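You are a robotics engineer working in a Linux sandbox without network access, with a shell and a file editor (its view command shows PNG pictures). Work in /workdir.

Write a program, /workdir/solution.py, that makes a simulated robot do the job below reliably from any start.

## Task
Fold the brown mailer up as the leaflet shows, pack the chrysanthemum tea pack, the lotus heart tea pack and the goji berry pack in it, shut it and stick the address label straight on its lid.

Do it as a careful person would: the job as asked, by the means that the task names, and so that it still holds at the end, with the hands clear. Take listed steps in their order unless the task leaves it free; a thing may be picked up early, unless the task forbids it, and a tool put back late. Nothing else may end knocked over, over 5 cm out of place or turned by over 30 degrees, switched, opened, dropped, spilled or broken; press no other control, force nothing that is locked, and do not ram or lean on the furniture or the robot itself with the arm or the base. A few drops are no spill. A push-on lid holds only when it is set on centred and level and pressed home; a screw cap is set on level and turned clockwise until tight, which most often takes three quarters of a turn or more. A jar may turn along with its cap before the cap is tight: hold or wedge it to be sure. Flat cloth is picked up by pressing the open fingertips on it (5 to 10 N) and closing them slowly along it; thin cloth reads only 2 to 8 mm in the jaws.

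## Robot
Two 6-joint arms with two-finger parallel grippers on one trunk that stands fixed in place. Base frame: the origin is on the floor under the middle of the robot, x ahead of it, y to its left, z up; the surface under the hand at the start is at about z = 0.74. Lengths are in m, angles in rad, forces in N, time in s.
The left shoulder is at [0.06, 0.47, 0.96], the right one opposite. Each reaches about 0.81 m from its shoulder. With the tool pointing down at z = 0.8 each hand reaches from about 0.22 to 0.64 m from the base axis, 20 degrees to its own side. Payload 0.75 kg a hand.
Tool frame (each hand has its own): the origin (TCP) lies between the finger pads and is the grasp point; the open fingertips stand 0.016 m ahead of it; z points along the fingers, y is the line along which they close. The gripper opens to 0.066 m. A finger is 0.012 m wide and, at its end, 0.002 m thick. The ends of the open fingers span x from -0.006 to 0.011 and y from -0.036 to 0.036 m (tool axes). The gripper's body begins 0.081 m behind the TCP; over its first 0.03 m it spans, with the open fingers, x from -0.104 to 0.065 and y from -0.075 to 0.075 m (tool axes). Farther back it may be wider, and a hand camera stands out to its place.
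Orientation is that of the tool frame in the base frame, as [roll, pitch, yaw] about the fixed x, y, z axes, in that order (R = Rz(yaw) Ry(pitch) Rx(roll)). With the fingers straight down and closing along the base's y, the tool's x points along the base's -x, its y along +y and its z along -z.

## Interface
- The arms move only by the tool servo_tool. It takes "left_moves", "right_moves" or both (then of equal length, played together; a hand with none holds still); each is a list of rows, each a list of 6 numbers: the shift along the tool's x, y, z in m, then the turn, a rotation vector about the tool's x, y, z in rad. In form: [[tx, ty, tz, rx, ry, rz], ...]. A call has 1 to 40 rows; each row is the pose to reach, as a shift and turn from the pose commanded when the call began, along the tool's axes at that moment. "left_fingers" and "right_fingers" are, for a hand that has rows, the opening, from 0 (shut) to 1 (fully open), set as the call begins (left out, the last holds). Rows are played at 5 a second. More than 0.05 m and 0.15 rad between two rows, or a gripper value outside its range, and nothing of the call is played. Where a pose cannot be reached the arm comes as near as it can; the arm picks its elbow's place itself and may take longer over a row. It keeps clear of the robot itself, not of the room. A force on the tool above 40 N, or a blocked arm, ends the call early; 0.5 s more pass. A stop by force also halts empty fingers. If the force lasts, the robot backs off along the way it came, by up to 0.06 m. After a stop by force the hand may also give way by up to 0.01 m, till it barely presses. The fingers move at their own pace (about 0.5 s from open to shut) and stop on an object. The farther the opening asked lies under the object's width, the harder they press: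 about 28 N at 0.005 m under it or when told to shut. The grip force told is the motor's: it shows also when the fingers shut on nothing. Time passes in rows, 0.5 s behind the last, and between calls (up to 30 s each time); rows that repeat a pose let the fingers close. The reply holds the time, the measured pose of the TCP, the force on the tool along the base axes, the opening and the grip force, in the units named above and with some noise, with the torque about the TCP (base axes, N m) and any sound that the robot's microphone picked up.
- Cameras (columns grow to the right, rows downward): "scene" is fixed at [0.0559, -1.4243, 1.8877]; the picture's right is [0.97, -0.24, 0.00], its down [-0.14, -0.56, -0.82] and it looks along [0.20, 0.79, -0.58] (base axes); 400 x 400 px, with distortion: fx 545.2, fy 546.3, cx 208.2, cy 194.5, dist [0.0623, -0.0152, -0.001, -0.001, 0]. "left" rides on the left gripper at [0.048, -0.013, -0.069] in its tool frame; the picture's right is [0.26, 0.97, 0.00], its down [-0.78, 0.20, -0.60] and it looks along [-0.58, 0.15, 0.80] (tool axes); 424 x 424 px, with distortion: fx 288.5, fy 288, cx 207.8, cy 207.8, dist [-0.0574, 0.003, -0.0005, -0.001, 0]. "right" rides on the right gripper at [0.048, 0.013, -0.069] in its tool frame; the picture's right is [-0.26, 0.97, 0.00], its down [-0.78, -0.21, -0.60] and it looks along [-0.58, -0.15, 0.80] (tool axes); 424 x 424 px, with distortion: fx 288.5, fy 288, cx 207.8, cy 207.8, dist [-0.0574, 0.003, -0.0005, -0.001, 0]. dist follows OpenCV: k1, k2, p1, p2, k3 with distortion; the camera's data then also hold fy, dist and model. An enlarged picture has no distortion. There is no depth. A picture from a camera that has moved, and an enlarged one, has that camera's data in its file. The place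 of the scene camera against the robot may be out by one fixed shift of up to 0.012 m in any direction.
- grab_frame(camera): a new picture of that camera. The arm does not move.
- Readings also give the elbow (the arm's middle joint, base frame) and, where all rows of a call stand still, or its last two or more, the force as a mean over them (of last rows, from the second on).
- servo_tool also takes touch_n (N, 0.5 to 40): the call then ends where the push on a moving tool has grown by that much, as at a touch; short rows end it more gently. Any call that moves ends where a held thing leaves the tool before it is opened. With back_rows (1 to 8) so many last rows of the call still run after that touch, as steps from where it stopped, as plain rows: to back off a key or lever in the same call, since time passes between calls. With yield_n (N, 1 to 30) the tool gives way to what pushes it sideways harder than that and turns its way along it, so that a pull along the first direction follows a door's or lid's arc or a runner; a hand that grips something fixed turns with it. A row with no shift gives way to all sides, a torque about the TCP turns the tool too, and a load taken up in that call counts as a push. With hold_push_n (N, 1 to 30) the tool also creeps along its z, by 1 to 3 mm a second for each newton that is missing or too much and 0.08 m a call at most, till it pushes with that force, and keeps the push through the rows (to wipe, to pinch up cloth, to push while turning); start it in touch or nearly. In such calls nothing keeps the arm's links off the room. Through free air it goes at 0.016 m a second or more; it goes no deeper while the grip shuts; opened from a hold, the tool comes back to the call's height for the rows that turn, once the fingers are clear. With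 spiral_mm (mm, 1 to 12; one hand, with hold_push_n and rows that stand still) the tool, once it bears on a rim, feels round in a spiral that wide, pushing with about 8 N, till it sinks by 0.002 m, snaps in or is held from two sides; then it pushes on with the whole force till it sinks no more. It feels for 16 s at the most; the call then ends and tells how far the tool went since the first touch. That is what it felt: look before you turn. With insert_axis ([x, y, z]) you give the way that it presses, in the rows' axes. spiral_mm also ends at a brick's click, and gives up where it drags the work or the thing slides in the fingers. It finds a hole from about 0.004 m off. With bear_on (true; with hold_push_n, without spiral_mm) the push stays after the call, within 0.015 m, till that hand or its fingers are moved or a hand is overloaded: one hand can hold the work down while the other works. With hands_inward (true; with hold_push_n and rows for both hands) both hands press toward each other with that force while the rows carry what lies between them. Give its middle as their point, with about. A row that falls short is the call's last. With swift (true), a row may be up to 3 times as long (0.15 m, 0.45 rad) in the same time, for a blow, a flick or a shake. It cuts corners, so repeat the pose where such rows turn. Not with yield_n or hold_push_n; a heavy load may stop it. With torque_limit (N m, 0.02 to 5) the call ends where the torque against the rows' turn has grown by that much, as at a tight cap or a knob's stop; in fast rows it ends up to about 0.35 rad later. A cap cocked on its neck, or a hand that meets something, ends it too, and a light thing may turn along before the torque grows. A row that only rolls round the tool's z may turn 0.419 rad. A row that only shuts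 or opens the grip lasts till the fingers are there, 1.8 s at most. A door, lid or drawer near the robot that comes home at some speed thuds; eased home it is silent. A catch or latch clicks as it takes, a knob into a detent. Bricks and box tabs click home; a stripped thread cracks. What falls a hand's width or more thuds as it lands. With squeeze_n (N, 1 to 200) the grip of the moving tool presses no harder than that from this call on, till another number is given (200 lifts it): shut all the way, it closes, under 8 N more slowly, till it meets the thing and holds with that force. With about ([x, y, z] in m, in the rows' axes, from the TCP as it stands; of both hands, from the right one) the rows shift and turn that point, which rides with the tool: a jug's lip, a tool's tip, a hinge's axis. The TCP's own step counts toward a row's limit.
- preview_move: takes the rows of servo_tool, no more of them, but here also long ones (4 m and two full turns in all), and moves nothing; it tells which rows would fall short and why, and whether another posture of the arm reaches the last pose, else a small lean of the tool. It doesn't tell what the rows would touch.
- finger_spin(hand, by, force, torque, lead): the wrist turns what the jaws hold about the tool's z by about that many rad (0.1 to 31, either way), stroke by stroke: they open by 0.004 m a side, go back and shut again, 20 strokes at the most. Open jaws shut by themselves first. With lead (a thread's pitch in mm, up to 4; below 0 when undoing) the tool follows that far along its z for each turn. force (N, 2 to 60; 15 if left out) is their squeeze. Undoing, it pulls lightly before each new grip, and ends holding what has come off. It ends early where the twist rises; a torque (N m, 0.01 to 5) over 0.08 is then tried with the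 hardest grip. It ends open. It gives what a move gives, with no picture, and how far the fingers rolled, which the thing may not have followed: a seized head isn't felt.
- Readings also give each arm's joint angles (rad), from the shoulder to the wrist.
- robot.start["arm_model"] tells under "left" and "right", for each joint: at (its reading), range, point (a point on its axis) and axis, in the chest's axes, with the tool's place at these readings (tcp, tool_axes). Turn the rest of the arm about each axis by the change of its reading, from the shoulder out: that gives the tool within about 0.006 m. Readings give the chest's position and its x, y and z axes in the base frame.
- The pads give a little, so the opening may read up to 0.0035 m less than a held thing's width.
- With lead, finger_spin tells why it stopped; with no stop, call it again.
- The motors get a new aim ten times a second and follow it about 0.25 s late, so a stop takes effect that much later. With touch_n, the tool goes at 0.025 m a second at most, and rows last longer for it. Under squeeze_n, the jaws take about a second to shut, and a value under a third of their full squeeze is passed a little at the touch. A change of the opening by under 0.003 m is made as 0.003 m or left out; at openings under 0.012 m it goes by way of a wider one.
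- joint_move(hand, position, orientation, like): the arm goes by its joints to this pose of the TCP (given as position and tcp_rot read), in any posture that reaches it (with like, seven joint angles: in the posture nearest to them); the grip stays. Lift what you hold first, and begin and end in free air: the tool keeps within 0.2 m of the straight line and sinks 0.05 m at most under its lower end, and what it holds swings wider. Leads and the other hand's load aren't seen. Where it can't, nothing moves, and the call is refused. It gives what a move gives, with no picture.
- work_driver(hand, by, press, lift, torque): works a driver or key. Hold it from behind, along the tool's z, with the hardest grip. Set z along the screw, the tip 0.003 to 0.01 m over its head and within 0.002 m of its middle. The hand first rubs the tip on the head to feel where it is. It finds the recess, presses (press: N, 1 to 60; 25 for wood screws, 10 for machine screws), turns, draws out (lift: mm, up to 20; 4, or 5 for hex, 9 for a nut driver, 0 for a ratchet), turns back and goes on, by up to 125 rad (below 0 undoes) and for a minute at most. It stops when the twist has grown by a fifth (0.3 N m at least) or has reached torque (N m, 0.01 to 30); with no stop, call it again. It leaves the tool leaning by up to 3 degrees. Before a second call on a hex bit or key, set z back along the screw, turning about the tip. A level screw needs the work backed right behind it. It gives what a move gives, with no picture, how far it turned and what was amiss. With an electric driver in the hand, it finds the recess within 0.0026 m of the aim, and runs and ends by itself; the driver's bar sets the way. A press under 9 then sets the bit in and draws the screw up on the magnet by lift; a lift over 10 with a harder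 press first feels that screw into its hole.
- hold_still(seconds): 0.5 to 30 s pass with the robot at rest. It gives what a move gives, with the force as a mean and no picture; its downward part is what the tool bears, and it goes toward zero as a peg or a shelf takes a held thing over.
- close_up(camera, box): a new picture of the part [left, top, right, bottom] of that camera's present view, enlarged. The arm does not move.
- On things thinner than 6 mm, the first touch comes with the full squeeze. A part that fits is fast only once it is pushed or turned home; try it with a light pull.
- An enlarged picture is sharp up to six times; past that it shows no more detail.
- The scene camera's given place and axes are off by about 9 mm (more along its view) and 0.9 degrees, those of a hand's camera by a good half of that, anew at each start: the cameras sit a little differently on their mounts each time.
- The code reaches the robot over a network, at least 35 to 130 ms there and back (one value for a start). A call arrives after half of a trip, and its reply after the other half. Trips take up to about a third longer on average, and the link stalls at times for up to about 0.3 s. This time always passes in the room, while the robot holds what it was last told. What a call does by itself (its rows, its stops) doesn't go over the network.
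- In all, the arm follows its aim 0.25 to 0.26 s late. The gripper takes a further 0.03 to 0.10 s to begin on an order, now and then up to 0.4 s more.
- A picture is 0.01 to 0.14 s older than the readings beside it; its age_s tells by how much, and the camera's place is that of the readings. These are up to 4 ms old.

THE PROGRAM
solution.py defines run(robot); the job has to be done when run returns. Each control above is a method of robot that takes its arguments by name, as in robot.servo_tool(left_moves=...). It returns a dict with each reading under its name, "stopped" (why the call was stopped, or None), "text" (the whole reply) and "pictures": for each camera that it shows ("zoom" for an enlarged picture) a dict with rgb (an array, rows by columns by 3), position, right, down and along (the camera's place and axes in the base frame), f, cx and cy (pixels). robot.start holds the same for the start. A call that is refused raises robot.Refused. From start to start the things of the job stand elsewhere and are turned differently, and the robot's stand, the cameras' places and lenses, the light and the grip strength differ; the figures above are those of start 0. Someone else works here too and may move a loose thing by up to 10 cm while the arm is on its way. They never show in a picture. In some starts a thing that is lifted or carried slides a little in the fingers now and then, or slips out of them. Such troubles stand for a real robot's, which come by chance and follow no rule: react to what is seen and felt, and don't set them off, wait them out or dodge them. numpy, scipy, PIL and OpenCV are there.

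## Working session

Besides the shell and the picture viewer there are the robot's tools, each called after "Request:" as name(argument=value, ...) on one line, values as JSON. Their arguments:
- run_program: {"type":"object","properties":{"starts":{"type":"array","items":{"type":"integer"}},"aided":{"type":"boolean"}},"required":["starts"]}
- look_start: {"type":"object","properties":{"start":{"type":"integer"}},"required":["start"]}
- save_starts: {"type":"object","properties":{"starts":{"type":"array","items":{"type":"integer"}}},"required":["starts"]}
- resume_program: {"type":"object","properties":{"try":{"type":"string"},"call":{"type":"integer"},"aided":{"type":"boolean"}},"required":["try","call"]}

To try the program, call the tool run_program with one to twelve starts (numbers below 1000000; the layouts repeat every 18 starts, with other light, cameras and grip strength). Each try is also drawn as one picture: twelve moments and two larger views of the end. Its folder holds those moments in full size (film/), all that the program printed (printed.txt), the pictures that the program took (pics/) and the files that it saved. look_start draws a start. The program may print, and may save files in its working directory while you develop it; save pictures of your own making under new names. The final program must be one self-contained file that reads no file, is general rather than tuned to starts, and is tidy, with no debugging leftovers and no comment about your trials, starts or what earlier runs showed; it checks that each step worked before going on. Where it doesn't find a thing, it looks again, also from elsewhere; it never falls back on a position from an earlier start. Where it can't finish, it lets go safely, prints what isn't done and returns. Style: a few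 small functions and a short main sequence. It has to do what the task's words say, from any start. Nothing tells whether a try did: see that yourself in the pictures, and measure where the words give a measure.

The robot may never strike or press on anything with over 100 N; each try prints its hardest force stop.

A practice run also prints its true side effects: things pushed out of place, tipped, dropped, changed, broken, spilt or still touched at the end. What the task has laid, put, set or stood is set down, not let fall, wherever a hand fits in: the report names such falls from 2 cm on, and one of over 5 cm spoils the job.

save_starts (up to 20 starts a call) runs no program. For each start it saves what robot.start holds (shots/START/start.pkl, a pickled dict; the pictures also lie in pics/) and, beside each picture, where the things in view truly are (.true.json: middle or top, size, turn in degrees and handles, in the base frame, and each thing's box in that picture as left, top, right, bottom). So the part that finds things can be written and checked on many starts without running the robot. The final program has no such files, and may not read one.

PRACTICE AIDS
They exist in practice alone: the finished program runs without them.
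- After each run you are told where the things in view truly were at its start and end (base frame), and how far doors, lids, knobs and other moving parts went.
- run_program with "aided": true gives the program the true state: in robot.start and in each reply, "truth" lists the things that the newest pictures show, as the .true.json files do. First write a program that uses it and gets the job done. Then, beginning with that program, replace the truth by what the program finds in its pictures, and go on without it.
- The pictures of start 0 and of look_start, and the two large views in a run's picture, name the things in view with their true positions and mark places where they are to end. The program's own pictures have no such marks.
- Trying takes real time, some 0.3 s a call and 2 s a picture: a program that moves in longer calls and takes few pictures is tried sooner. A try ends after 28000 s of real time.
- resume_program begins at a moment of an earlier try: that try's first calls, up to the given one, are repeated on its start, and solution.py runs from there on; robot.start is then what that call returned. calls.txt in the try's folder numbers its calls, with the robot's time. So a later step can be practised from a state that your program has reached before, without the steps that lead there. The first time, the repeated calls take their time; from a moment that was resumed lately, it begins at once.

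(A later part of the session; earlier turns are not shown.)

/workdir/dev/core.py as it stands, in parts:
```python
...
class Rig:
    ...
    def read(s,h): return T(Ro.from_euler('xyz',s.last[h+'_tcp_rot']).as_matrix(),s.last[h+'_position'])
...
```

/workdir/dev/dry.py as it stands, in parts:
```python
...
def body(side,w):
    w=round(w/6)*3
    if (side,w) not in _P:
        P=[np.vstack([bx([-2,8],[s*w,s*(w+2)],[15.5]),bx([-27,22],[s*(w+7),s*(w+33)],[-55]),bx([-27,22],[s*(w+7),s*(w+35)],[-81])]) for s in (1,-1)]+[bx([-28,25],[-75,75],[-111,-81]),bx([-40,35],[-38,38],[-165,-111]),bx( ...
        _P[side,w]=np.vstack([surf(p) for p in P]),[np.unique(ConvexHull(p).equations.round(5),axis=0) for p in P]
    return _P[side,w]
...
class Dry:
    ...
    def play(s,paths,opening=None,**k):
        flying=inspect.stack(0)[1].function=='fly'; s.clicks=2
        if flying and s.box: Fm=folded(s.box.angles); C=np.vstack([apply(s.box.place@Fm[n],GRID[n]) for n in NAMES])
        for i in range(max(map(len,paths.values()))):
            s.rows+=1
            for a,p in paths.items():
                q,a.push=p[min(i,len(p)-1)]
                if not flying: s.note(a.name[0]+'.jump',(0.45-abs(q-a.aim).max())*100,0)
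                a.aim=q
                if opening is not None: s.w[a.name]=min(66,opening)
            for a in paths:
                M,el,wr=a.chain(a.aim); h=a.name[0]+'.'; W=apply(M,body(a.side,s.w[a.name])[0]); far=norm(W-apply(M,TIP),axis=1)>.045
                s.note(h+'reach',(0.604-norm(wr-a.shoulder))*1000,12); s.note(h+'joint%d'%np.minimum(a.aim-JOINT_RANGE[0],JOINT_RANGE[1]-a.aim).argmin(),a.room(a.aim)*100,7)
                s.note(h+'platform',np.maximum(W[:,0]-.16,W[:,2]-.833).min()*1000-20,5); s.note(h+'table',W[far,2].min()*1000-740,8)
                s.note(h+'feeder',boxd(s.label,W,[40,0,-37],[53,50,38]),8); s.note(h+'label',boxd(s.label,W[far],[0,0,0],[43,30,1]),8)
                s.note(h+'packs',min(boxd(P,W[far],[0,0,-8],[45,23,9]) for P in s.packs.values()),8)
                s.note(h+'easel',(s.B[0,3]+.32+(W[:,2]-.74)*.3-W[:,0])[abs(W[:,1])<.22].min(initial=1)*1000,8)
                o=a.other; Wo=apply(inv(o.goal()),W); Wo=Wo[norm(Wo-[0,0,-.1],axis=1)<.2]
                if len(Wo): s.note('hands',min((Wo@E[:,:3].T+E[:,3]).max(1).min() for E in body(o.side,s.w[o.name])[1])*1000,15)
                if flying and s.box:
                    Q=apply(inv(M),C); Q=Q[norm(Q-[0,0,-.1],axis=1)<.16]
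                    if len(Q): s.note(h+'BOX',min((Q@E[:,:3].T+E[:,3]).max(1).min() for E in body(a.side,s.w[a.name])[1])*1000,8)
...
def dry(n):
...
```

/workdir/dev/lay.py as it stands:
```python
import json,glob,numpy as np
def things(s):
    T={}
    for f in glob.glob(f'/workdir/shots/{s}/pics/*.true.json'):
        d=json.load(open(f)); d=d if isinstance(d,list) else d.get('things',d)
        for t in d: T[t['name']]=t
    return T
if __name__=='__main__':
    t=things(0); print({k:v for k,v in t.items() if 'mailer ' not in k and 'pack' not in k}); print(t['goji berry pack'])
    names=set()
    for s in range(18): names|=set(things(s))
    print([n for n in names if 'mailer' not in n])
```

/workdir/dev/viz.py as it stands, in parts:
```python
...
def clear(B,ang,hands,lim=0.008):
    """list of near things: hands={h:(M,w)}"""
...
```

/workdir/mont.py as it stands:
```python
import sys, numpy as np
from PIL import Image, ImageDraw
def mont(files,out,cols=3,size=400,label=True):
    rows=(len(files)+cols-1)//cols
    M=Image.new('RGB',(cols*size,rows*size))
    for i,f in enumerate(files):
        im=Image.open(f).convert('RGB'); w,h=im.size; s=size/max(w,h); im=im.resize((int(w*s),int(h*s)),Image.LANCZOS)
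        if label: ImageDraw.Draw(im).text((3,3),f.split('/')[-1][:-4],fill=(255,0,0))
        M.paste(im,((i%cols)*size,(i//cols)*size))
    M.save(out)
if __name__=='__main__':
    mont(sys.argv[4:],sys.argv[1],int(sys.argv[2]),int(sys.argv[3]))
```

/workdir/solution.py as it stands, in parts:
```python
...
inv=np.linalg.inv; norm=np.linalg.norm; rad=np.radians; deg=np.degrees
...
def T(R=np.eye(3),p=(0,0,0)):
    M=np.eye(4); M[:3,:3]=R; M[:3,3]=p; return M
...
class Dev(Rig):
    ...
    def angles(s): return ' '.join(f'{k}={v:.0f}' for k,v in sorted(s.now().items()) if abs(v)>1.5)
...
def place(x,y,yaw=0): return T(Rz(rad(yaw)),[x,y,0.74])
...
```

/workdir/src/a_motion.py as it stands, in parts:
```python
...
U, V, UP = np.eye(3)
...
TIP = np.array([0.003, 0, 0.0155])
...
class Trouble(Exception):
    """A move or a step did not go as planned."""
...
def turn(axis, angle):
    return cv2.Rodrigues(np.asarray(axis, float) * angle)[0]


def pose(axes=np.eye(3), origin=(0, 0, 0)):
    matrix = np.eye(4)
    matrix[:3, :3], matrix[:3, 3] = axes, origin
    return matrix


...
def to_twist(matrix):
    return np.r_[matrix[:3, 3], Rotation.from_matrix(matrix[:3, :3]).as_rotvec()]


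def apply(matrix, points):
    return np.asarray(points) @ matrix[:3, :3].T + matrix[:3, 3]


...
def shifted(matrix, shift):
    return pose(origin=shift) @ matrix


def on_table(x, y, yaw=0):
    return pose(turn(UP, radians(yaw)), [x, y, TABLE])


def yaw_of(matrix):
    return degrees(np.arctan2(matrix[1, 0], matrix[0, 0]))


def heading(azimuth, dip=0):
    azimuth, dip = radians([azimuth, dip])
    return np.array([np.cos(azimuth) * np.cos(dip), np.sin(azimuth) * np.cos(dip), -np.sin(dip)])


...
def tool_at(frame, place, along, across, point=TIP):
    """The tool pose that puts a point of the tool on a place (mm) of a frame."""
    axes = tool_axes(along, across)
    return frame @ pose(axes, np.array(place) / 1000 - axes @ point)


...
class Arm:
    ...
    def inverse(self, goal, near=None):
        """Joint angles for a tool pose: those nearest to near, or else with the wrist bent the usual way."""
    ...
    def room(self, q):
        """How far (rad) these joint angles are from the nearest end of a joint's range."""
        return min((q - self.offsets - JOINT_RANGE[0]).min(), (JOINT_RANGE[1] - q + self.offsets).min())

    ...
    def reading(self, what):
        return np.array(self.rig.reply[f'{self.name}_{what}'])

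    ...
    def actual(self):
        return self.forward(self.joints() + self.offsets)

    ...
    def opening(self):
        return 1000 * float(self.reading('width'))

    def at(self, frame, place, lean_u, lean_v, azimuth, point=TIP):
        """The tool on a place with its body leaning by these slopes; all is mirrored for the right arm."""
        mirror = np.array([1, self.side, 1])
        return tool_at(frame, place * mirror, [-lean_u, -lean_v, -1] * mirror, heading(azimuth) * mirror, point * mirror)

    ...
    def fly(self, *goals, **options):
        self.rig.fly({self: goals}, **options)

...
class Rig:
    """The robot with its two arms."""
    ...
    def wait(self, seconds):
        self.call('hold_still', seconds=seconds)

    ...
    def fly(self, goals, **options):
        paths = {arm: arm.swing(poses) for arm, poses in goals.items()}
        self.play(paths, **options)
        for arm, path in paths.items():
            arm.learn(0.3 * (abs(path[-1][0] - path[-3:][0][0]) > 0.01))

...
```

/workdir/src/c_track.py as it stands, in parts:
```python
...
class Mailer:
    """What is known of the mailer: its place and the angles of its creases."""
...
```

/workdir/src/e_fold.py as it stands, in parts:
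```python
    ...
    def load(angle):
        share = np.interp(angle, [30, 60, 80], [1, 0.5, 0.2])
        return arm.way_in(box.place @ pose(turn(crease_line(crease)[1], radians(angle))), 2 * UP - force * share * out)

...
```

```bash
cd /workdir; ls runs | tr '\n' ' '; echo; for d in runs/*_start5; do echo $d; ls $d; tail -25 $d/solution.py; cat $d/log.txt | cut -c1-250 | head -40; done; grep -n "platform\|plat" dev/plan.py; grep -n "def fold_front" -A16 dev/steps.py dev/steps_v1.py | cut -c1-260
```

```text
002_start4 003_start4 004_start3 005_start16 006_start3 007_start3 007_start5 008_start3 009_start3 010_start21 010_start3 010_start39 011_start3 012_start21 012_start3 012_start39 013_start21 013_start3 013_start39 014_start3 015_start3 016_start3 017_start3 018_start3 019_start3 020_start3 021_start3 022_start3 023_start3 024_start3 025_start3 026_start3 027_start3 028_start3 029_start3 030_start3 031_start3 032_start3 033_start3 034_start3 035_start3 036_start3 037_start3 038_start3 039_start3 040_start3 041_start3 042_start3 043_start3 044_start3 045_start3 046_start3 047_start3 048_start3 049_start3 050_start3 051_start3 052_start3 053_start3 054_start3 055_start3 056_start3 056_start4 056_start5 057_start3 058_start3 059_start3 060_start3 061_start3 062_start3 063_start3 064_start3 
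runs/007_start5
calls.txt
film
film.png
fits.pkl
log.pkl
log.txt
pics
printed.txt
solution.py
def okq(q,m=0.05): return q is not None and (q>LIM[:,0]+m).all() and (q<LIM[:,1]-m).all()
def run(robot):
    b=Bot(robot); rng=np.random.default_rng(int(abs(robot.start['left_position'][0])*1e4))
    try:
        B=b.box(); D=tool([0,0,-1],[-1,0,0])
        b.play({h:jpath(h,b.cmd[h],T(D,[0.32,SIDE[h]*0.38,1.0])) for h in SIDE})
        for w in [1,0.7,0.4,0.15,0,1]:
            b.play({h:[b.cmd[h]]*3 for h in SIDE},left_fingers=w,right_fingers=w); b.pic('left'); b.pic('right')
        for h in SIDE:
            s=SIDE[h]; poses=[]
            while len(poses)<26:
                p=np.array([rng.uniform(0.25,0.48),s*rng.uniform(-0.03,0.28),rng.uniform(0.85,1.0)])
                z=elev(rng.uniform(0,360),rng.uniform(45,90)); a=rng.uniform(0,6.28); M=T(tool(z,[np.cos(a),np.sin(a),0]),p)
                q=ik(h,M)
                if not okq(q,0.1) or abs(q[3])>1.7 or abs(q[5])>2.3 or q[4]<0.3 or q[2]<0.5: continue
                c=(M@[0.048,0,-0.069,1])[:3]; d=M[:3,:3]@unit([-0.45,0,0.89])
                if d[2]>-0.5: continue
                hit=c+d*(0.74-c[2])/d[2]
                if np.linalg.norm(hit-(B@[0.05,0,0,1])[:3])>0.13: continue
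                poses.append((q,M))
            while poses:
                q0=ik(h,b.cmd[h]); i=np.argmin([np.abs(q-q0).sum() for q,M in poses]); q,M=poses.pop(i)
                b.play({h:jpath(h,b.cmd[h],M)+[M]}); b.show('p',[h]); b.pic(h)
            b.play({h:jpath(h,b.cmd[h],T(D,[0.32,s*0.38,1.0]))})
    finally: b.save()
p #20 t=15.6 | l p=[278.4 136.7 925.9] e=[ 0.6  3.8 -1.5] er=[ 0.8 -0.4  0.3] F=[-2.8, 3.8, -0.8] w=0.0659
p #22 t=17.6 | l p=[369.4 166.3 904.1] e=[1.1 0.4 5.1] er=[ 0.2 -0.7 -0.2] F=[-0.3, 0.1, 1.7] w=0.0659
p #24 t=19.5 | l p=[309.2 224.2 887.4] e=[ 0.7  1.2 -5.4] er=[0.5 0.9 0.3] F=[4.7, -0.9, -0.4] w=0.0659
p #26 t=22.0 | l p=[255.2  47.1 865.7] e=[1.5 1.7 0.4] er=[ 0.7 -0.8 -0.2] F=[-1.5, 6.1, -0.4] w=0.0659
p #28 t=23.9 | l p=[265.5  92.7 904.8] e=[  1.8   1.3 -13.1] er=[2.  0.2 0. ] F=[1.5, -3.7, -1.6] w=0.0659
p #30 t=25.9 | l p=[325.7  70.  938. ] e=[-0.8  1.3 -0.4] er=[ 0.7 -0.9 -0.6] F=[-4.9, 5.8, -1.3] w=0.0659
p #32 t=27.4 | l p=[268.7  51.5 978.9] e=[  2.9   2.6 -19.4] er=[2.4 0.2 0.2] F=[-1.2, 0.8, -3.5] w=0.0659
p #34 t=29.6 | l p=[361.  -20.8 856.4] e=[-1.8  3.6  1.6] er=[ 1.  -0.3 -0.6] F=[-4.5, 5.9, 1.1] w=0.0659
p #36 t=31.7 | l p=[369.5  96.8 864.7] e=[ 3.2  0.3 -1.1] er=[ 0.1 -0.8 -0.8] F=[1.8, -1.5, 1.0] w=0.0659
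p #38 t=33.4 | l p=[361.1  42.9 965.4] e=[ 0.8  3.  -1.9] er=[ 1.  -0.6 -0. ] F=[-8.1, 7.3, -2.2] w=0.0659
p #40 t=35.7 | l p=[321.4  53.7 847.8] e=[  0.6   3.1 -14.6] er=[ 1.7  0.7 -0.3] F=[4.4, -7.2, -0.3] w=0.0659
p #42 t=37.9 | l p=[395.5  28.4 836.4] e=[ -2.7   1.7 -16.8] er=[ 1.7  0.6 -0.5] F=[5.4, -5.9, -0.9] w=0.0659
p #44 t=39.8 | l p=[323.8  20.4 964.9] e=[  0.9   0.7 -13.9] er=[1.6 0.3 0.2] F=[3.1, -4.5, -0.3] w=0.0659
p #46 t=42.1 | l p=[348.5 -27.2 908.1] e=[-1.2 -0.1 -0.8] er=[ 0.5 -0.5 -0.6] F=[-7.4, 9.0, -1.1] w=0.0659
p #48 t=47.2 | l p=[401.9  75.6 869.4] e=[ -1.7   1.4 -16.6] er=[ 1.9  0.7 -0.1] F=[6.6, -7.5, 0.1] w=0.0659
p #50 t=48.9 | l p=[278.6  39.5 877.2] e=[ 0.5  3.7 -0.9] er=[ 0.6 -0.9  0.3] F=[-1.9, 4.6, 0.2] w=0.0659
p #52 t=51.9 | l p=[295.9 -14.6 933.8] e=[ 0.9  2.8 -2.9] er=[ 0.9 -0.4  0.2] F=[-4.4, 8.0, -1.7] w=0.0659
p #54 t=54.2 | l p=[407.5  23.2 922.1] e=[-0.3 -3.2  3.1] er=[ 0.  -0.2 -0.5] F=[0.9, -2.3, 1.0] w=0.0659
p #56 t=55.9 | l p=[332.4  52.  953.5] e=[  1.5  -1.3 -14.9] er=[1.9 0.  0.1] F=[3.1, -7.0, 1.4] w=0.0659
p #58 t=58.2 | l p=[380.7 124.3 888.3] e=[ 2.  -1.7  4.2] er=[ 0.1 -1.1 -0.4] F=[0.3, -1.0, 2.1] w=0.0659
p #60 t=59.9 | l p=[314.3  19.1 860.7] e=[4.3 0.7 3. ] er=[ 0.4 -1.   0.2] F=[0.4, -1.1, 1.7] w=0.0659
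p #62 t=62.2 | l p=[470.5 103.3 954.7] e=[ -4.9  -1.  -20.7] er=[ 1.6  1.6 -0.3] F=[0.2, -0.9, -2.2] w=0.0659
p #64 t=64.0 | l p=[374.1 141.2 985.8] e=[ 1.8 -1.  -9.7] er=[1.1 0.3 0. ] F=[3.9, -2.9, -0.5] w=0.0659
p #66 t=65.9 | l p=[332.  131.6 868.4] e=[ 1.3  0.8 -2. ] er=[ 0.8 -0.5 -0.3] F=[1.9, -2.6, 0.0] w=0.0659
p #68 t=68.2 | l p=[288.3  91.9 877.9] e=[ 1.2  5.  -5.9] er=[ 0.8 -0.3  0.4] F=[-1.1, 3.0, -0.7] w=0.0659
p #70 t=72.7 | l p=[274.  143.2 879.2] e=[ 1.5  3.7 -0.2] er=[ 0.7 -0.4 -0.1] F=[-0.6, 5.1, 0.4] w=0.0659
p #73 t=79.2 | r p=[252.3 -79.6 929.1] e=[ 0.5 -3.6  2. ] er=[ 0.3 -0.1 -0.2] F=[-1.6, -4.6, -0.7] w=0.0661
p #75 t=80.9 | r p=[ 363.7 -106.6  954.3] e=[-6.  -0.3  3.3] er=[0.7 0.1 0. ] F=[-4.2, -4.7, -1.6] w=0.0661
p #77 t=82.6 | r p=[308.2 -17.6 897.4] e=[-0.8  0.7  6.8] er=[ 0.3 -0.1 -0.2] F=[-3.0, -7.2, -0.8] w=0.0661
p #79 t=84.1 | r p=[274.6  19.9 940.2] e=[ 2.1 -1.1  2.5] er=[-0.3 -0.4 -0.1] F=[-3.1, -7.6, -2.3] w=0.0661
p #81 t=87.1 | r p=[316.1  -6.4 955.2] e=[ -0.4   1.  -11.5] er=[-1.   0.6  0.2] F=[4.8, 8.1, 2.0] w=0.0661
p #83 t=89.2 | r p=[428.  -66.4 978.8] e=[ -0.6  -0.3 -10.5] er=[-0.6  1.   0. ] F=[-2.5, -1.8, -2.8] w=0.0661
p #85 t=90.7 | r p=[381.4 -73.2 937.3] e=[ 1.5  1.5 -4.8] er=[-0.   0.3  0.3] F=[4.3, 2.8, 1.1] w=0.0661
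p #87 t=94.9 | r p=[398.8 -74.8 871.9] e=[-2.   1.7  6.5] er=[ 0.6  0.1 -0. ] F=[-2.7, -1.6, 2.4] w=0.0661
p #89 t=96.4 | r p=[ 338.8 -116.1  874.7] e=[ 0.7  0.4 -6.8] er=[-0.3  1.   0. ] F=[4.9, 4.6, -1.0] w=0.0661
p #91 t=98.8 | r p=[ 268.1 -113.6  872.7] e=[ 0.2  0.5 -5.1] er=[-0.5  0.6  0.1] F=[3.8, 4.4, -1.2] w=0.0661
p #93 t=101.9 | r p=[ 272.3 -138.7  937.4] e=[-0.8  1.5 -3.1] er=[0.1 0.3 0.6] F=[3.5, 4.4, -0.8] w=0.0661
p #95 t=109.2 | r p=[ 315.7 -224.4  913.5] e=[-1.9 -2.3  3. ] er=[ 0.7 -0.  -0.5] F=[-3.1, -3.2, -0.5] w=0.0661
p #97 t=111.0 | r p=[ 331.3 -165.7  948.7] e=[-3.3 -2.3  2.9] er=[ 0.4 -0.2 -0. ] F=[-4.7, -2.7, -1.3] w=0.0661
p #99 t=112.7 | r p=[ 332.1 -261.3  902.8] e=[1.5 2.8 5.6] er=[ 1.2 -0.7  0.2] F=[0.3, 0.9, 1.4] w=0.0661
runs/056_start5
D.npy
calls.txt
film
film.png
log.pkl
log.txt
pics
printed.txt
solution.py
    dwell(g,4); g.go(**{h:[key(130,46,-2,60)]*2+[key(100,50,-4),key(60,70,-10),key(30,110,-10)],h+'_fingers':1}); g.see(e,'lid'); g.st('free')
def shut(g,h):
    o=OTHER[h]; press(g,o,10,95,0,0.9,-90,18,z=68); B=g.see('lid'); R=B[:3,:3]; a0=g.ang['lid']; f0=g.ang['tuck']
    lid=lambda a,z=0:tipat(B,h,spot({'back':90,'lid':a},'lid',124+95,35,z),np.interp(a,[0,60],[0.5,0.1]),0.55,-90)
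    N=lambda a,f:R@frames({'back':90,'lid':a})['lid'][:3,2]*f
    tuck=lambda a,f,r,z=-1:tipat(B,o,spot({'back':90,'lid':a,'tuck':f},'tuck',238.7+r,42,z),np.interp(a+f,[120,175],[-0.1,-0.45]),0.2,-110)
    g.fly(**{h:[tipat(B,h,[0,200,280],0.2,0.55,-90),shifted(lid(a0,-25),0.1*UP)],h+'_fingers':0}); g.go(**{h:lid(a0,-20)}); g.st('ready',h)
    for a in (0,15,30,45,57): g.go(ds=0.012,**{h:(lid(a,-2),N(a,2))}); g.watch('lid','tuck'); g.st(f'lid {a}',h,o)
    rise(g,o,dz=0.08); g.fly(**{o:tuck(57,f0,45,-50)}); g.go(**{o:tuck(57,f0,45,-10)})
    for f,r in ((f0,44),(90,42),(105,40),(118,38)): g.go(ds=0.01,**{o:tuck(57,f,r)}); g.watch('lid','tuck'); g.st(f'tuck {f}',h,o)
    for a,r in ((63,33),(69,26)): g.go(ds=0.006,**{o:tuck(a,178-a,r),h:(lid(a,-1),N(a,3))}); g.watch('lid','tuck'); g.st(f'in {a}',h,o)
    g.go(**{o:[tuck(69,109,22,-15),shifted(tuck(69,109,22,-15),[0,SIDE[o]*0.08,0.08])]}); g.watch('lid','tuck'); g.st('left',h); g.mark('tucked')
    for a in (78,86,90): g.go(ds=0.008,**{h:(lid(a),N(a,6))}); g.watch('lid','tuck'); g.st(f'lid {a}',h)
    bear(g,[h],15); dwell(g); g.watch('lid','tuck'); g.st('home',h); rise(g,h); g.watch('lid','tuck'); g.st('free'); dwell(g,3); g.zoom(app(B,[0,0,0.05]),0.13); g.st('free')
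def main(g):
    global friction
    friction=lambda h,q:(np.zeros(6),np.zeros(6)); [g.sync(h) for h in SIDE]; D=[]; rng=np.random.default_rng(1); n=0
    while n<16:
        p=[rng.uniform(.26,.46),rng.uniform(-.4,-.16),rng.uniform(.93,1.03)]; M=T(tool([rng.uniform(-.5,.3),rng.uniform(-.2,.9),-1],elev(rng.choice([90,135,180,250]),0)),p); q=ik('right',M)
        if not okq(q,0.25) or q[4]<0.35: continue
        n+=1; Q={h:ik(h,mirror(M,h)) for h in SIDE}; sg=rng.choice([-1,1],6)
        for w in (sg,-sg):
            g.fly(**{h:Q[h]-0.07*w for h in SIDE}); g.playq({h:[(Q[h]-0.07*w*t,NONE) for t in (.66,.33,0)] for h in SIDE}); a={h:g.readq(h) for h in SIDE}; g.call('hold_still',seconds=1.5)
            D+=[np.r_[SIDE[h],Q[h],w,Q[h]-a[h],Q[h]-g.readq(h),g.last[h+'_ft_force'],g.last[h+'_moment']] for h in SIDE]
    np.save('D.npy',D)
32:        out.append((np.maximum(W[:,0]-0.16,W[:,2]-0.833).min()*1000-20,k+'-platform'))
dev/steps.py:54:def fold_front(g,h,top=143):
dev/steps.py-55-    s=SIDE[h]; B=g.see('front'); a0=g.ang['front']; tip=[0.008,0,0.0155]; R=B[:3,:3]
dev/steps.py-56-    edge=lambda a,d:tipat(B,h,spot({'front':a},'front',-124,40)+d*np.array([-0.22,-0.45,-1]),0,0.45,0,tip)
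dev/steps.py-57-    face=lambda a,r:tipat(B,h,spot({'front':a},'front',-59-r,35),-0.25,0.35,0,tip); N=lambda a,f:R@frames({'front':a})['front'][:3,2]*f
dev/steps.py-58-    g.fly(**{h:shifted(edge(a0,-40),[-0.012,0,0]),h+'_fingers':0}); g.go(**{h:shifted(edge(a0,20),[-0.006,0,0])}); g.st('ready',h,tip=tip)
dev/steps.py-59-    g.go(ds=0.008,**{h:[(edge(a,np.interp(a,[a0,100],[20,10])),N(a,4)) for a in np.linspace(a0,100,6)]+[(face(a,55),N(a,f)) for a,f in ((120,5),(135,6),(top,8))]}); g.st('over',h,tip=tip)
dev/steps.py-60-    crease(g,h,N(top,1)); g.watch('front'); g.st('held',h,tip=tip)
dev/steps.py-61-    g.go(**{h:[face(130,55),face(110,60),face(90,70),face(90,110)]}); g.see('front'); g.st('free')
dev/steps.py-62-def tipat(B,h,p,lu,lv,az,tip=(0.003,0,0.0155)):
dev/steps.py-63-    s=SIDE[h]; return at(B,np.array(p)*[1,s,1],[-lu,-s*lv,-1],elev(s*az,0),tip)
dev/steps.py-64-def park(g,*hands):
dev/steps.py-65-    g.fly(**{h:tipat(g.B,h,[-100,170,200],-0.2,0.25,135) for h in hands},**{h+'_fingers':1 for h in hands})
dev/steps.py-66-def look(g,*need):
dev/steps.py-67-    g.call('hold_still',seconds=0.5); [g.pic(h) for h in SIDE]; return g.see(*need)
dev/steps.py-68-def press(g,h,u,v,lu,lv,az,force,w=0,z=3):
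dev/steps.py-69-    H=lambda z:tipat(g.B,h,[u,v,z],lu,lv,az)
dev/steps.py-70-    g.fly(**{h:shifted(H(z),(110-z)/1000*np.array([-0.1,SIDE[h]*lv*(z>20),1])),h+'_fingers':w}); g.go(**{h:H(z+12)}); g.go(ds=0.006,**{h:[H(z+2),(H(z+2),-6*UP)]}); bear(g,[h],force); g.st('held',h)
--
dev/steps_v1.py:41:def fold_front(g,h):
dev/steps_v1.py-42-    s=SIDE[h]; B=g.see('front'); a0=g.ang['front']; tip=[0.008,0,0.0155]; R=B[:3,:3]; v=s*40
dev/steps_v1.py-43-    E=lambda p,lean=0:at(B,p,[lean,-s*0.45,-1],U,tip); edge=lambda a,d:E(spot({'front':a},'front',-124,v)+d*np.array([-0.22,-s*0.45,-1]))
dev/steps_v1.py-44-    N=lambda a,f:R@frames({'front':a})['front'][:3,2]*f; face=lambda a,r:E(spot({'front':a},'front',-59-r,v),0.1)
dev/steps_v1.py-45-    g.fly(**{h:shifted(edge(a0,-40),[-0.012,0,0]),h+'_fingers':0}); g.go(**{h:shifted(edge(a0,20),[-0.006,0,0])}); g.st('ready',h,tip=tip)
dev/steps_v1.py-46-    g.go(ds=0.008,**{h:[(edge(a,np.interp(a,[a0,100],[20,10])),N(a,4)) for a in np.linspace(a0,100,6)]}); g.st('a100',h,tip=tip)
dev/steps_v1.py-47-    for a in (125,150,170,180): g.go(ds=0.008,**{h:(face(a,54),N(a,5))}); g.st(f'a{a}',h,tip=tip)
dev/steps_v1.py-48-    g.go(**{h:(face(180,54),-10*UP)}); g.st('pressed',h,tip=tip); g.zoom(app(B,[0,0,0.03]),0.15)
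dev/steps_v1.py-49-    g.go(**{h:[face(150,55),face(120,60),face(100,70),face(100,110)]}); g.see('front'); g.st('free')
dev/steps_v1.py-50-def fold_back(g,h):
dev/steps_v1.py-51-    s=SIDE[h]; o=OTHER[h]; B=g.see('back','lid'); a0=g.ang['back']; lid=g.ang['lid']; R=B[:3,:3]
dev/steps_v1.py-52-    E=lambda p,lean=0.0:at(B,p,[lean,-s*0.55,-1],s*V); edge=lambda a,d:E(spot({'back':a,'lid':lid},'lid',226.5,s*102.5)+d*np.array([-0.45,-s*0.55,-1])+4*U)
dev/steps_v1.py-53-    N=lambda a,f:R@frames({'back':a})['back'][:3,2]*f
dev/steps_v1.py-54-    g.fly(**{h:shifted(edge(a0,-20),[0.0,0,0]),h+'_fingers':0}); g.go(**{h:[shifted(edge(a0,0),[0.008,0,0]),shifted(edge(a0,25),[0.008,0,0])]}); g.st('ready',h)
dev/steps_v1.py-55-    for a in (45,65,85,105): g.go(ds=0.015,**{h:(edge(a,25),N(a,1.5))}); g.st(f'a{a}',h)
dev/steps_v1.py-56-    face=lambda a,r,v:(E(spot({'back':a,'lid':0},'lid',59+r,s*v,-2),-0.25),N(a,300/r))
dev/steps_v1.py-57-    g.go(ds=0.015,**{h:face(120,125,80)}); g.st('a120',h)
```

```bash
cd /workdir; cat > dev/h.py <<'E'


# ======== development harness (appended to the program) ========
import pickle, os, glob, traceback, inspect, time, builtins
np.set_printoptions(precision=1, suppress=True, linewidth=250)
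class D:
    f = open('log.txt', 'w'); n = 0; truth = {}; stamp = {}; fix = np.eye(4); done = {}; count = {}; target = None; path = []; rig = None; box = None
    trace = open('trace.txt', 'w'); fmax = 0; looks = []
def say(*a): builtins.print(*a, file=D.f, flush=True)
def print(*a): say('!!', f'#{D.n}', *a)
def short(n): return ''.join(w[0] for w in n.split()).upper() if ' ' in n else n
TN = {'front wall': 'front', 'back wall': 'back', 'lid': 'lid', 'tuck flap': 'tuck'}
for a_ in ('left', 'right'): TN.update({f'{a_} {k}': f'{a_} {v}' for k, v in {'front ear': 'front ear', 'back ear': 'back ear', 'outer wall': 'outer', 'wall top': 'top', 'inner wall': 'inner', 'lid wing': 'wing'}.items()})
def true_box():
    m = D.truth.get('brown mailer'); return m and D.fix @ on_table(*m['centre'][:2], m['yaw'] + 90)
def true_angles(since): return {TN[n[13:]]: t['now'] for n, t in D.truth.items() if 'now' in t and n[13:] in TN and D.stamp[n] >= since}
def rel(a, b): t = to_twist(inv(a) @ b); return f'[{t[0]*1000:.0f} {t[1]*1000:.0f} {degrees(t[5]):.0f}]'
def true_frame(name):
    for n, t in D.truth.items():
        if n.startswith(name): return D.fix @ pose(turn(UP, radians(t['yaw'])), t['centre'])
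_call = Rig.call
def call(s, name, **k):
    if D.target: return s.reply
    D.rig = s; D.n += 1; r = _call(s, name, **k)
    for t in r.get('truth') or []: D.truth[t['name']] = t; D.stamp[t['name']] = D.n
    if 'left_position' in r and D.box is not None:
        who = [x.function for x in inspect.stack(0)[1:9] if x.function not in ('play', 'go', 'fly', '<lambda>', 'wrapped', 'skipping')][:2]; o = ''
        for a in s.arms:
            if f'{a.name}_moves' in k or name == 'hold_still' and a.push.any():
                o += f" {a.name[0]}{(apply(inv(D.box.place) @ a.actual(), TIP)*1000).round().astype(int)} F{a.reading('ft_force').round().astype(int)} w{a.opening():.0f}"
        if o:
            b = true_box(); an = true_angles(D.n); old = getattr(D, 'an', {}); D.an = {**old, **an}; m = D.truth.get('brown mailer')
            if b is not None and D.stamp['brown mailer'] == D.n: o += ' box' + rel(D.box.place, b) + (f" tilt{m['tilt']:.0f}" if m['tilt'] else '')
            builtins.print(' '.join(f"{D.n} {'<'.join(who)}{o} {' '.join(f'{short(n)}={v:.0f}' for n, v in an.items() if abs(v - old.get(n, 0)) > 1.5)} {r.get('heard') or ''} {r.get('stopped') or ''}".split()), file=D.trace, flush=True)
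        D.fmax = max(D.fmax, *[norm(a.reading('ft_force')) for a in s.arms])
    return r
Rig.call = call
def skipping(f):
    def skipping(s, *a, **k): return (s.place if isinstance(s, Mailer) else None) if D.target else f(s, *a, **k)
    return skipping
for c_, n_ in ((Rig, 'go'), (Rig, 'fly'), (Rig, 'play'), (Arm, 'bear'), (Arm, 'trim'), (Arm, 'crease')): setattr(c_, n_, skipping(getattr(c_, n_)))
def freeze(v): return dict(arm=v.arm.name, camera=v.camera, lens=v.lens, rgb=v.rgb.astype(np.uint8), clear=v.clear.astype(bool), colours=[getattr(v.arm, k, None) for k in ('grey', 'brown', 'gain')], joints=v.joints)
_fit = Mailer.fit
def fit(s, views, *a, **k):
    D.views = views; r = _fit(s, views, *a, **k); D.quality = r[0]; return r
Mailer.fit = fit
_look = Mailer.look
def look(s, *arms, **k):
    if D.target: return s.place
    before = dict(place=s.place, angles=dict(s.angles), play=dict(s.play), guesses=k.get('guesses', {})); t0 = time.process_time()
    try: return _look(s, *arms, **k)
    finally:
        since = D.n - len(D.views) + 1; b = true_box(); T = true_angles(since)
        pickle.dump(dict(before, views=[freeze(v) for v in D.views], true=(b, T), fit=(s.place, s.angles), what=D.path[-1:]), open(f'look_{D.n:04d}.pkl', 'wb'))
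        o = ' '.join(f"{short(n)}={v:.0f}" + (f'/{T[n]:.0f}' if n in T else '') for n, v in s.angles.items() if n in before['guesses'] or abs(v - T.get(n, v)) > 7)
        say(f"  #{D.n} q{D.quality:.2f} mv{rel(before['place'], s.place)} err{rel(b, s.place) if b is not None else ''} {o} F{D.fmax:.0f}" + (f' cpu{time.process_time()-t0:.0f}' if time.process_time() - t0 > 6 else '')); D.fmax = 0
Mailer.look = look
def state():
    return dict(arms=[{k: v for k, v in a.__dict__.items() if k not in ('rig', 'other')} for a in D.rig.arms], box=D.box and {k: v for k, v in D.box.__dict__.items() if k != 'rig'}, fix=D.fix, n=D.n, done=D.done, truth=D.truth, stamp=D.stamp, clock=D.rig.reply['clock'], pos=D.rig.reply['left_position'] + D.rig.reply['right_position'])
def restore(rig):
    S = copy.deepcopy(D.saved); D.rig = rig
    for a, d in zip(rig.arms, S['arms']): a.__dict__.update(d)
    if D.box is None: D.box = Mailer(rig, None)
    D.box.__dict__.update(S['box']); D.fix, D.n, D.truth, D.stamp = S['fix'], S['n'], S['truth'], S['stamp']
def stage(name):
    f = globals()[name]
    def wrapped(*a, **k):
        label = a[1] if name == 'achieve' else name
        if name == 'achieve' and D.path and D.path[-1][0].startswith('*'): return f(*a, **k)
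        key = tuple(D.path) + (label,); D.count[key] = D.count.get(key, 0) + 1; D.path.append(('*' * (name == 'achieve') + label, D.count[key])); here = tuple(D.path)
        try:
            if D.target:
                if name == 'calibrate': restore(a[0]); return D.box
                if here == D.target: D.target = None; restore(D.rig)
                elif here != D.target[:len(here)]: return D.done.get(here)
            if not D.target and D.box is not None and not any(p[0].startswith('*') for p in D.path[:-1]):
                if D.last != D.n: D.rig.wait(0.5); D.last = D.n; pickle.dump(dict(state(), path=here), open(f'mark_{D.n:04d}.pkl', 'wb'))
                say(f"{'.' * (len(D.path) - 1)}{label} @{D.n} t{D.rig.reply['clock']:.0f}")
                if label == STOP: raise Trouble('dev stop')
            r = f(*a, **k)
            if name == 'calibrate':
                D.box = r; b = true_box()
                if b is not None: D.fix = r.place @ inv(b); say('cal', rel(b, r.place), 'at', r.place[:2, 3] * 1000, round(yaw_of(r.place)), *[(x.offsets * 1000).round().astype(int) for x in D.rig.arms])
                return r
            if name == 'survey_packs': say('  packs', *[rel(true_frame(n), t) for n, t in r.items() if true_frame(n) is not None])
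            if name == 'survey_label' and true_frame('address') is not None: say('  label', r is not None and rel(true_frame('address') @ pose(turn(UP, np.pi / 2)), r))
            D.done[here] = r; return r
        finally: D.path.pop()
    globals()[name] = wrapped
D.last = -1; STOP = None
for n_ in 'calibrate survey_packs survey_label move_blank lift_lid fold_front fold_back fold_side unclamp carry_box fold_wings pack_teas shut stick_label achieve'.split():
    if n_ in globals(): stage(n_)
def keep_views(name):
    f = globals()[name]
    def wrapped(views, *a):
        r = f(views, *a); pickle.dump(dict(views=[freeze(v) for v in views], args=a, result=r, truth=D.truth, fix=D.fix), open(f'{name}_{D.n:04d}.pkl', 'wb')); return r
    globals()[name] = wrapped
for n_ in ('find_pack', 'find_label'): keep_views(n_)
_run = run
def run(robot):
    if robot.start['clock'] > 0:
        for p in sorted(glob.glob('/workdir/runs/*_start%s/mark_*.pkl' % os.getcwd().split('start')[-1].split('_')[0]), reverse=True):
            S = pickle.load(open(p, 'rb'))
            if 'path' in S and abs(S['clock'] - robot.start['clock']) < 0.3 and norm(np.array(S['pos']) - np.array(list(robot.start['left_position']) + list(robot.start['right_position']))) < 0.004:
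                D.saved, D.target, D.done = S, S['path'], S['done']; D.last = S['n']; say('resume', p[14:], S['path'][-1]); break
        else: return say('no mark')
    try: _run(robot)
    except Exception: say(traceback.format_exc())
    say('end t', D.rig.reply['clock'], 'calls', D.n)
E
cat > mk.sh <<'E'
#!/bin/bash
# mk.sh [stop label] : dev build;  mk.sh final : the program alone
cd /workdir
if [ "$1" = final ]; then cat src/*.py > solution.py; else cat src/*.py dev/h.py > solution.py; [ -n "$1" ] && echo "STOP = '$1'" >> solution.py; [ -n "$2" ] && cat $2 >> solution.py; fi
python3 -m py_compile solution.py && python3 -m pyflakes solution.py 2>/dev/null | head; true
E
cat src/a_motion.py > solution.py; cat >> solution.py <<'E'
import json,glob,re
def run(robot):
    rig=Rig(robot); a=rig.right; f=open('log.txt','w')
    def verdict(Ms):
        r=robot.preview_move(right_moves=[to_twist(inv(a.command)@M).tolist() for M in Ms]); return r['text']
    a.fly(a.at(on_table(0,0),[330,400,230],0,0.5,180))
    first=True
    for n,(x,y,yaw) in {0:(323,-410,-9),2:(331,-409,-19),5:(308,-415,-31),6:(339,-233,-18),11:(374,-466,-17)}.items():
        L=shifted(on_table(x/1000,y/1000,yaw),[0,0,.075])
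        for az,dip,sg in ((80,14,1),(88,22,1),(80,14,-1),(88,14,-1),(88,22,-1),(90,30,-1)):
            H=lambda p:tool_at(L,p,heading(az,dip),sg*heading(az-90)); p=np.array([-34,-5,0])
            t=verdict([H(p-45*heading(az)+[0,0,120]),H(p-45*heading(az)),H(p)])
            print(n,az,dip,sg,t[:400].replace('\n',' '),file=f)
    for x in (0.36,0.374,0.385):
        B=on_table(x,-0.02); H=lambda z:a.at(B,[-126,31,z],0,0.45,0,np.array([0.008,0,TIP[2]]))
        print(x,verdict([H(150),H(8)])[:400].replace('\n',' '),file=f)
E
python3 -c "
import sys; sys.path.insert(0,'dev')
from lay import *
print([round(things(n)['brown mailer']['centre'][0]*1000) for n in range(18)])"
```

```text
[306, 359, 311, 328, 327, 277, 312, 302, 319, 331, 288, 354, 289, 325, 298, 275, 361, 364]
```

Request:
run_program(starts=[5], aided=true)

```text
start 5: the program ran to its end; ended at 8 s after 36 calls; force stops 0; side effects: none; picture: runs/065_start5/film.png
truly, at the start (base frame, m): brown mailer middle [0.277, -0.013, 0.741], turned -90.0 degrees; chrysanthemum tea pack middle [0.399, 0.431, 0.756], turned -136.0 degrees; brown mailer inside top [0.281, -0.013, 0.743], turned -90.0 degrees; lotus heart tea pack middle [0.457, 0.364, 0.756], turned -143.0 degrees; goji berry pack middle [0.514, 0.297, 0.756], turned -137.0 degrees; address label middle [0.308, -0.415, 0.815], turned -121.0 degrees; brown mailer back wall middle [0.369, -0.012, 0.741], turned to -0.0 degrees (shut 90.0, open 0.0); brown mailer front wall middle [0.186, -0.013, 0.741], turned to 0.0 degrees (shut 90.0, open 0.0); brown mailer right outer wall middle [0.278, -0.144, 0.741], turned to 0.0 degrees (shut 90.0, open 0.0); tea board middle [0.457, 0.364, 0.744], turned -139.0 degrees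; brown mailer left outer wall middle [0.277, 0.118, 0.741], turned to 0.0 degrees (shut 90.0, open 0.0); brown mailer right back ear middle [0.368, -0.133, 0.741], turned to 0.0 degrees (shut 90.0, open 0.0); brown mailer left back ear middle [0.367, 0.109, 0.741], turned to 0.0 degrees (shut 90.0, open 0.0); brown mailer right front ear middle [0.188, -0.134, 0.741], turned to -0.0 degrees (shut 90.0, open 0.0); brown mailer left front ear middle [0.187, 0.108, 0.741], turned to -0.0 degrees (shut 90.0, open 0.0); brown mailer right wall top middle [0.278, -0.179, 0.741], turned to -0.0 degrees (shut 90.0, open 0.0)
truly, at the end (base frame, m): brown mailer middle [0.277, -0.013, 0.741], turned -90.0 degrees; chrysanthemum tea pack middle [0.399, 0.431, 0.756], turned -136.0 degrees; lotus heart tea pack middle [0.457, 0.364, 0.756], turned -143.0 degrees; goji berry pack middle [0.514, 0.297, 0.756], turned -137.0 degrees; address label middle [0.308, -0.415, 0.815], turned -121.0 degrees; label feeder middle [0.343, -0.435, 0.777], turned -121.0 degrees; tea board middle [0.457, 0.364, 0.744], turned -139.0 degrees; brown mailer right inner wall middle [0.278, -0.215, 0.741], turned to -0.0 degrees (shut 90.0, open 0.0); orange t-shirt middle [0.537, -0.558, 0.772], its own corners (two of the hem, then the upper outer ends) [[0.533, -0.479, 0.741], [0.541, -0.551, 0.741], [0.439, -0.607, 0.741], [0.614, -0.503, 0.741]], the middle of its top edge [0.514, -0.642, 0.745], 20% lying open; brown mailer right wall top middle [0.278, -0.179, 0.741], turned to -0.0 degrees (shut 90.0, open 0.0); brown mailer right outer wall middle [0.278, -0.144, 0.741], turned to 0.0 degrees (shut 90.0, open 0.0); brown mailer right back ear middle [0.368, -0.133, 0.741], turned to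 0.0 degrees (shut 90.0, open 0.0); brown mailer left inner wall middle [0.277, 0.19, 0.742], turned to -0.0 degrees (shut 90.0, open 0.0); brown mailer right front ear middle [0.188, -0.134, 0.741], turned to -0.0 degrees (shut 90.0, open 0.0); brown mailer right lid wing middle [0.46, -0.123, 0.741], turned to 0.0 degrees (shut 90.0, open 0.0); brown mailer left wall top middle [0.277, 0.154, 0.742], turned to -0.0 degrees (shut 90.0, open 0.0)
truly, parts that move: brown mailer back wall turns from 90 (shut) to 0 (open) degrees: -0 at the start, -0 to -0 on the way, -0 at the end; brown mailer front wall turns from 90 (shut) to 0 (open) degrees: 0 at the start, 0 to 0 on the way, 0 at the end; brown mailer right outer wall turns from 90 (shut) to 0 (open) degrees: 0 at the start, 0 to 0 on the way, 0 at the end; brown mailer left outer wall turns from 90 (shut) to 0 (open) degrees: 0 at the start, 0 to 0 on the way, 0 at the end; brown mailer right back ear turns from 90 (shut) to 0 (open) degrees: 0 at the start, 0 to 0 on the way, 0 at the end; brown mailer left back ear turns from 90 (shut) to 0 (open) degrees: 0 at the start, 0 to 0 on the way, 0 at the end; brown mailer right front ear turns from 90 (shut) to 0 (open) degrees: -0 at the start, -0 to -0 on the way, -0 at the end; brown mailer left front ear turns from 90 (shut) to 0 (open) degrees: -0 at the start, -0 to -0 on the way, -0 at the end
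```

```bash
cd /workdir; cut -c1-210 runs/065_start5/log.txt | sed 's/Nothing moved[^:]*//'
```

```text
0 80 14 1 right hand would fall short: row 1, 2, 3 (row 1: joint 6 at its end (1 is at the shoulder); short by 0.035 m and 0.995 rad; no clear posture reaches the last pose from here; it does with the tool turn
0 88 22 1 right hand would fall short: row 1, 2, 3 (row 1: joint 6 at its end (1 is at the shoulder); short by 0.033 m and 0.977 rad; no clear posture reaches the last pose from here; it does with the tool turn
0 80 14 -1 every row is in reach
0 88 14 -1 every row is in reach
0 88 22 -1 every row is in reach
0 90 30 -1 every row is in reach
2 80 14 1 right hand would fall short: row 1, 2, 3 (row 1: joint 6 at its end (1 is at the shoulder); short by 0.031 m and 0.89 rad; no clear posture reaches the last pose from here; it does with the tool turne
2 88 22 1 right hand would fall short: row 1, 2, 3 (row 1: joint 6 at its end (1 is at the shoulder); short by 0.03 m and 0.873 rad; no clear posture reaches the last pose from here; it does with the tool turne
2 80 14 -1 right hand would fall short: row 2 (row 2: the arm would meet the robot's body; short by 0.012 m and 0.0 rad; another posture of the arm reaches the last pose)
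2 88 14 -1 every row is in reach
2 88 22 -1 every row is in reach
2 90 30 -1 every row is in reach
5 80 14 1 right hand would fall short: row 1, 2, 3 (row 1: joint 6 at its end (1 is at the shoulder); short by 0.032 m and 0.733 rad; no clear posture reaches the last pose from here)
5 88 22 1 right hand would fall short: row 1, 2, 3 (row 1: joint 6 at its end (1 is at the shoulder); short by 0.032 m and 0.733 rad; no clear posture reaches the last pose from here)
5 80 14 -1 right hand would fall short: row 2, 3 (row 2: the arm would meet the robot's body; short by 0.12 m and 0.017 rad; no clear posture reaches the last pose from here; it does with the tool turned by [-0
5 88 14 -1 right hand would fall short: row 2, 3 (row 2: the arm would meet the robot's body; short by 0.069 m and 0.0 rad; no clear posture reaches the last pose from here; it does with the tool turned by [-0.
5 88 22 -1 right hand would fall short: row 2, 3 (row 2: the arm would meet the robot's body; short by 0.054 m and 0.0 rad; another posture of the arm reaches the last pose)
5 90 30 -1 right hand would fall short: row 2, 3 (row 2: the arm would meet the robot's body; short by 0.034 m and 0.0 rad; another posture of the arm reaches the last pose)
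6 80 14 1 right hand would fall short: row 1, 2, 3 (row 1: joint 6 at its end (1 is at the shoulder); short by 0.045 m and 0.838 rad; no clear posture reaches the last pose from here; it does with the tool turn
6 88 22 1 right hand would fall short: row 1, 2, 3 (row 1: joint 6 at its end (1 is at the shoulder); short by 0.036 m and 0.716 rad; no clear posture reaches the last pose from here; it does with the tool turn
6 80 14 -1 right hand would fall short: row 2 (row 2: the arm would meet the robot's body; short by 0.032 m and 0.0 rad; another posture of the arm reaches the last pose)
6 88 14 -1 every row is in reach
6 88 22 -1 every row is in reach
6 90 30 -1 every row is in reach
11 80 14 1 right hand would fall short: row 1, 2, 3 (row 1: joint 6 at its end (1 is at the shoulder); short by 0.041 m and 0.96 rad; no clear posture reaches the last pose from here; it does with the tool turn
11 88 22 1 right hand would fall short: row 1, 2, 3 (row 1: joint 6 at its end (1 is at the shoulder); short by 0.04 m and 0.925 rad; another posture of the arm reaches the last pose)
11 80 14 -1 every row is in reach
11 88 14 -1 every row is in reach
11 88 22 -1 every row is in reach
11 90 30 -1 every row is in reach
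0.36 every row is in reach
0.374 every row is in reach
0.385 every row is in reach
```

```bash
cd /workdir; python3 - <<'E'
import sys; sys.path.insert(0,'dev')
from lay import *
for n in range(18):
    t=things(n)
    if 'label feeder' in t: print(n,{k:v for k,v in t['label feeder'].items() if k not in('box',)}); break
import pickle
L=pickle.load(open('runs/062_start3/log.pkl','rb'))
for _,_,r in L:
    for t in r.get('truth') or []:
        if 'feeder' in t['name']: f=t
print(f)
E
ls runs/062_start3/pics runs/061_start3/pics | grep png | tr '\n' ' '; python3 mont.py pics/a.png 4 330 $(ls runs/062_start3/pics/*.png | head -8)
```

```text
{'name': 'label feeder', 'centre': [0.422, -0.383, 0.777], 'size': [0.12, 0.118, 0.075], 'yaw': -79.0, 'tilt': 0, 'foot_top_z': [0.74, 0.815]}
676_zoom.png 677_zoom.png 678_zoom.png 681_right.png 682_right.png 683_zoom.png 686_right.png 687_right.png 688_zoom.png 679_zoom.png 680_right.png 682_zoom.png 683_right.png 685_zoom.png 686_right.png 689_zoom.png 690_right.png 692_zoom.png 693_right.png 695_zoom.png 696_right.png 698_zoom.png 699_right.png 
```

View /workdir/pics/a.png

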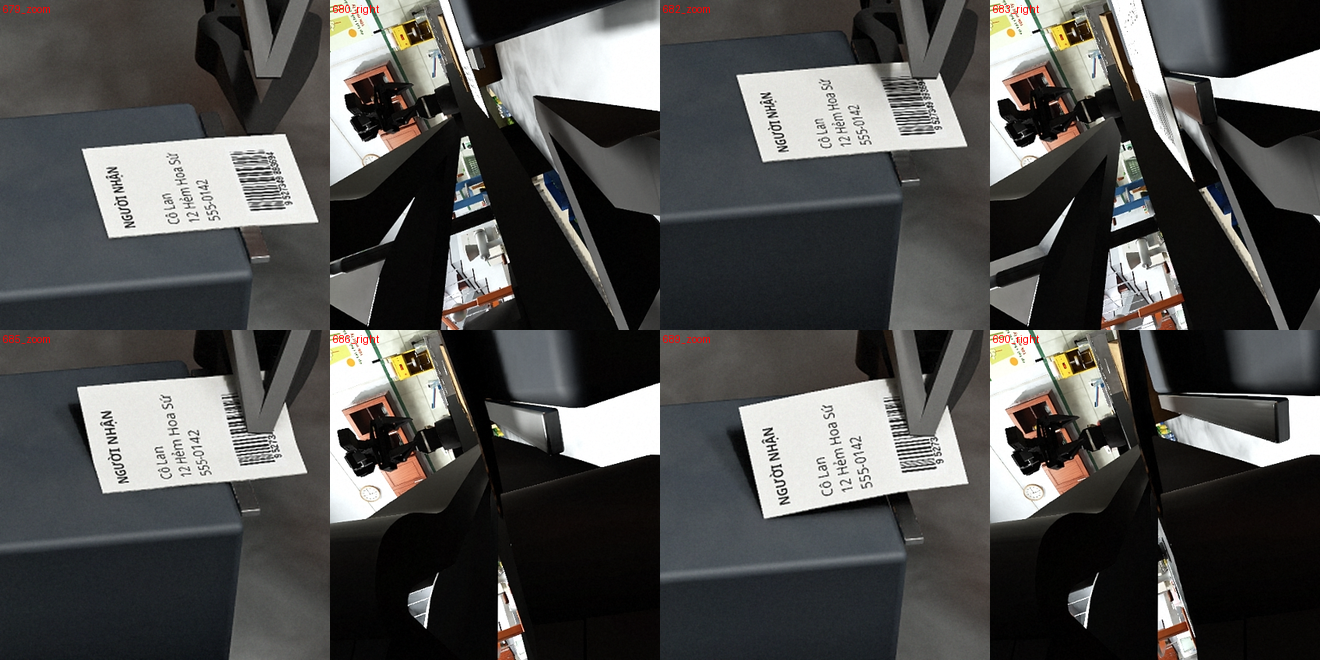

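```bash
cd /workdir/dev; sed -i "s/boxd(s.label,W,\[40,0,-37\],\[53,50,38\])/feed(s.label,W)/; s/^GRID=/def feed(L,W): return min(boxd(L,W,[44.5,0,-37.5],[55,60,37.5]),boxd(L,W,[-14,0,-9],[4.5,42,3]))\nGRID=/" dry.py
cat > lab.py <<'E'
exec(open('/workdir/dev/dry.py').read().split("if __name__")[0])
for n in (5,2):
    g=Dry(n); a=Arm(g,'right',-1); L=g.label
    for sg in (1,-1):
      for dip in (16,24,32,40):
        out=[]
        for az in (80,88,96,104):
          w=[]
          for back,wd in ((28,33),(0,33)):
            p=np.array([-35,-10,0])-back*heading(az,dip)
            M=tool_at(L,p,heading(az,dip),sg*heading(az-90)); q=a.inverse(M); W=apply(M,body(-1,wd)[0]); d=apply(inv(M),W)[:,0]<-.041
            pl=np.maximum(W[:,0]-.16,W[:,2]-.833)*1000-20
            w.append((pl[~d].min(),pl[d].min(),feed(L,W),a.room(q)*100))
          out.append(np.min(w,0).round().astype(int))
        print(n,sg,dip,*out)
E
python3 lab.py
```

```text
5 1 16 [-42 -33  12  25] [-30 -33   7  33] [-24 -33   2  42] [-10 -33  -2  50]
5 1 24 [-43 -19  12  20] [-27 -19   7  28] [-10 -19   3  37] [  1 -19  -2  46]
5 1 32 [-31  -5  12  16] [-23  -5   7  25] [-7 -5  3 33] [ 9 -5 -1 42]
5 1 40 [-21   8  12  15] [-12   8   8  24] [-2  8  4 32] [15  8  0 39]
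5 -1 16 [-35  14   7  27] [-28  38   3  35] [-20  63  -1  44] [-1 89 -6 52]
5 -1 24 [-36  17   7  22] [-19  41   4  30] [-5 65  0 39] [ 7 90 -6 47]
5 -1 32 [-27  30   7  18] [-19  45   4  27] [ 1 69  0 35] [12 93 -4 44]
5 -1 40 [-17  43   8  17] [-8 54  5 26] [ 3 74  0 34] [17 96 -5 41]
2 1 16 [-19 -32  12  43] [ -1 -28   7  52] [ 25 -22   2  61] [53 -7 -2 61]
2 1 24 [ -4 -19  12  38] [  7 -19   7  47] [ 26 -14   3  56] [54 -4 -2 65]
2 1 32 [ 5 -5 12 36] [18 -5  7 44] [32 -5  3 53] [55 -1 -1 61]
2 1 40 [ 7  8 12 34] [26  8  8 42] [39  8  4 50] [57  8  0 58]
2 -1 16 [-16  72   7  45] [ 2 97  3 54] [ 24 123  -1  62] [ 40 149  -6  61]
2 -1 24 [ 1 75  7 40] [12 99  4 49] [ 25 124   0  58] [ 41 149  -6  67]
2 -1 32 [13 79  7 38] [ 23 103   4  46] [ 30 126   0  55] [ 42 150  -4  63]
2 -1 40 [15 85  8 37] [ 30 107   5  44] [ 35 129   0  52] [ 44 151  -5  60]
```

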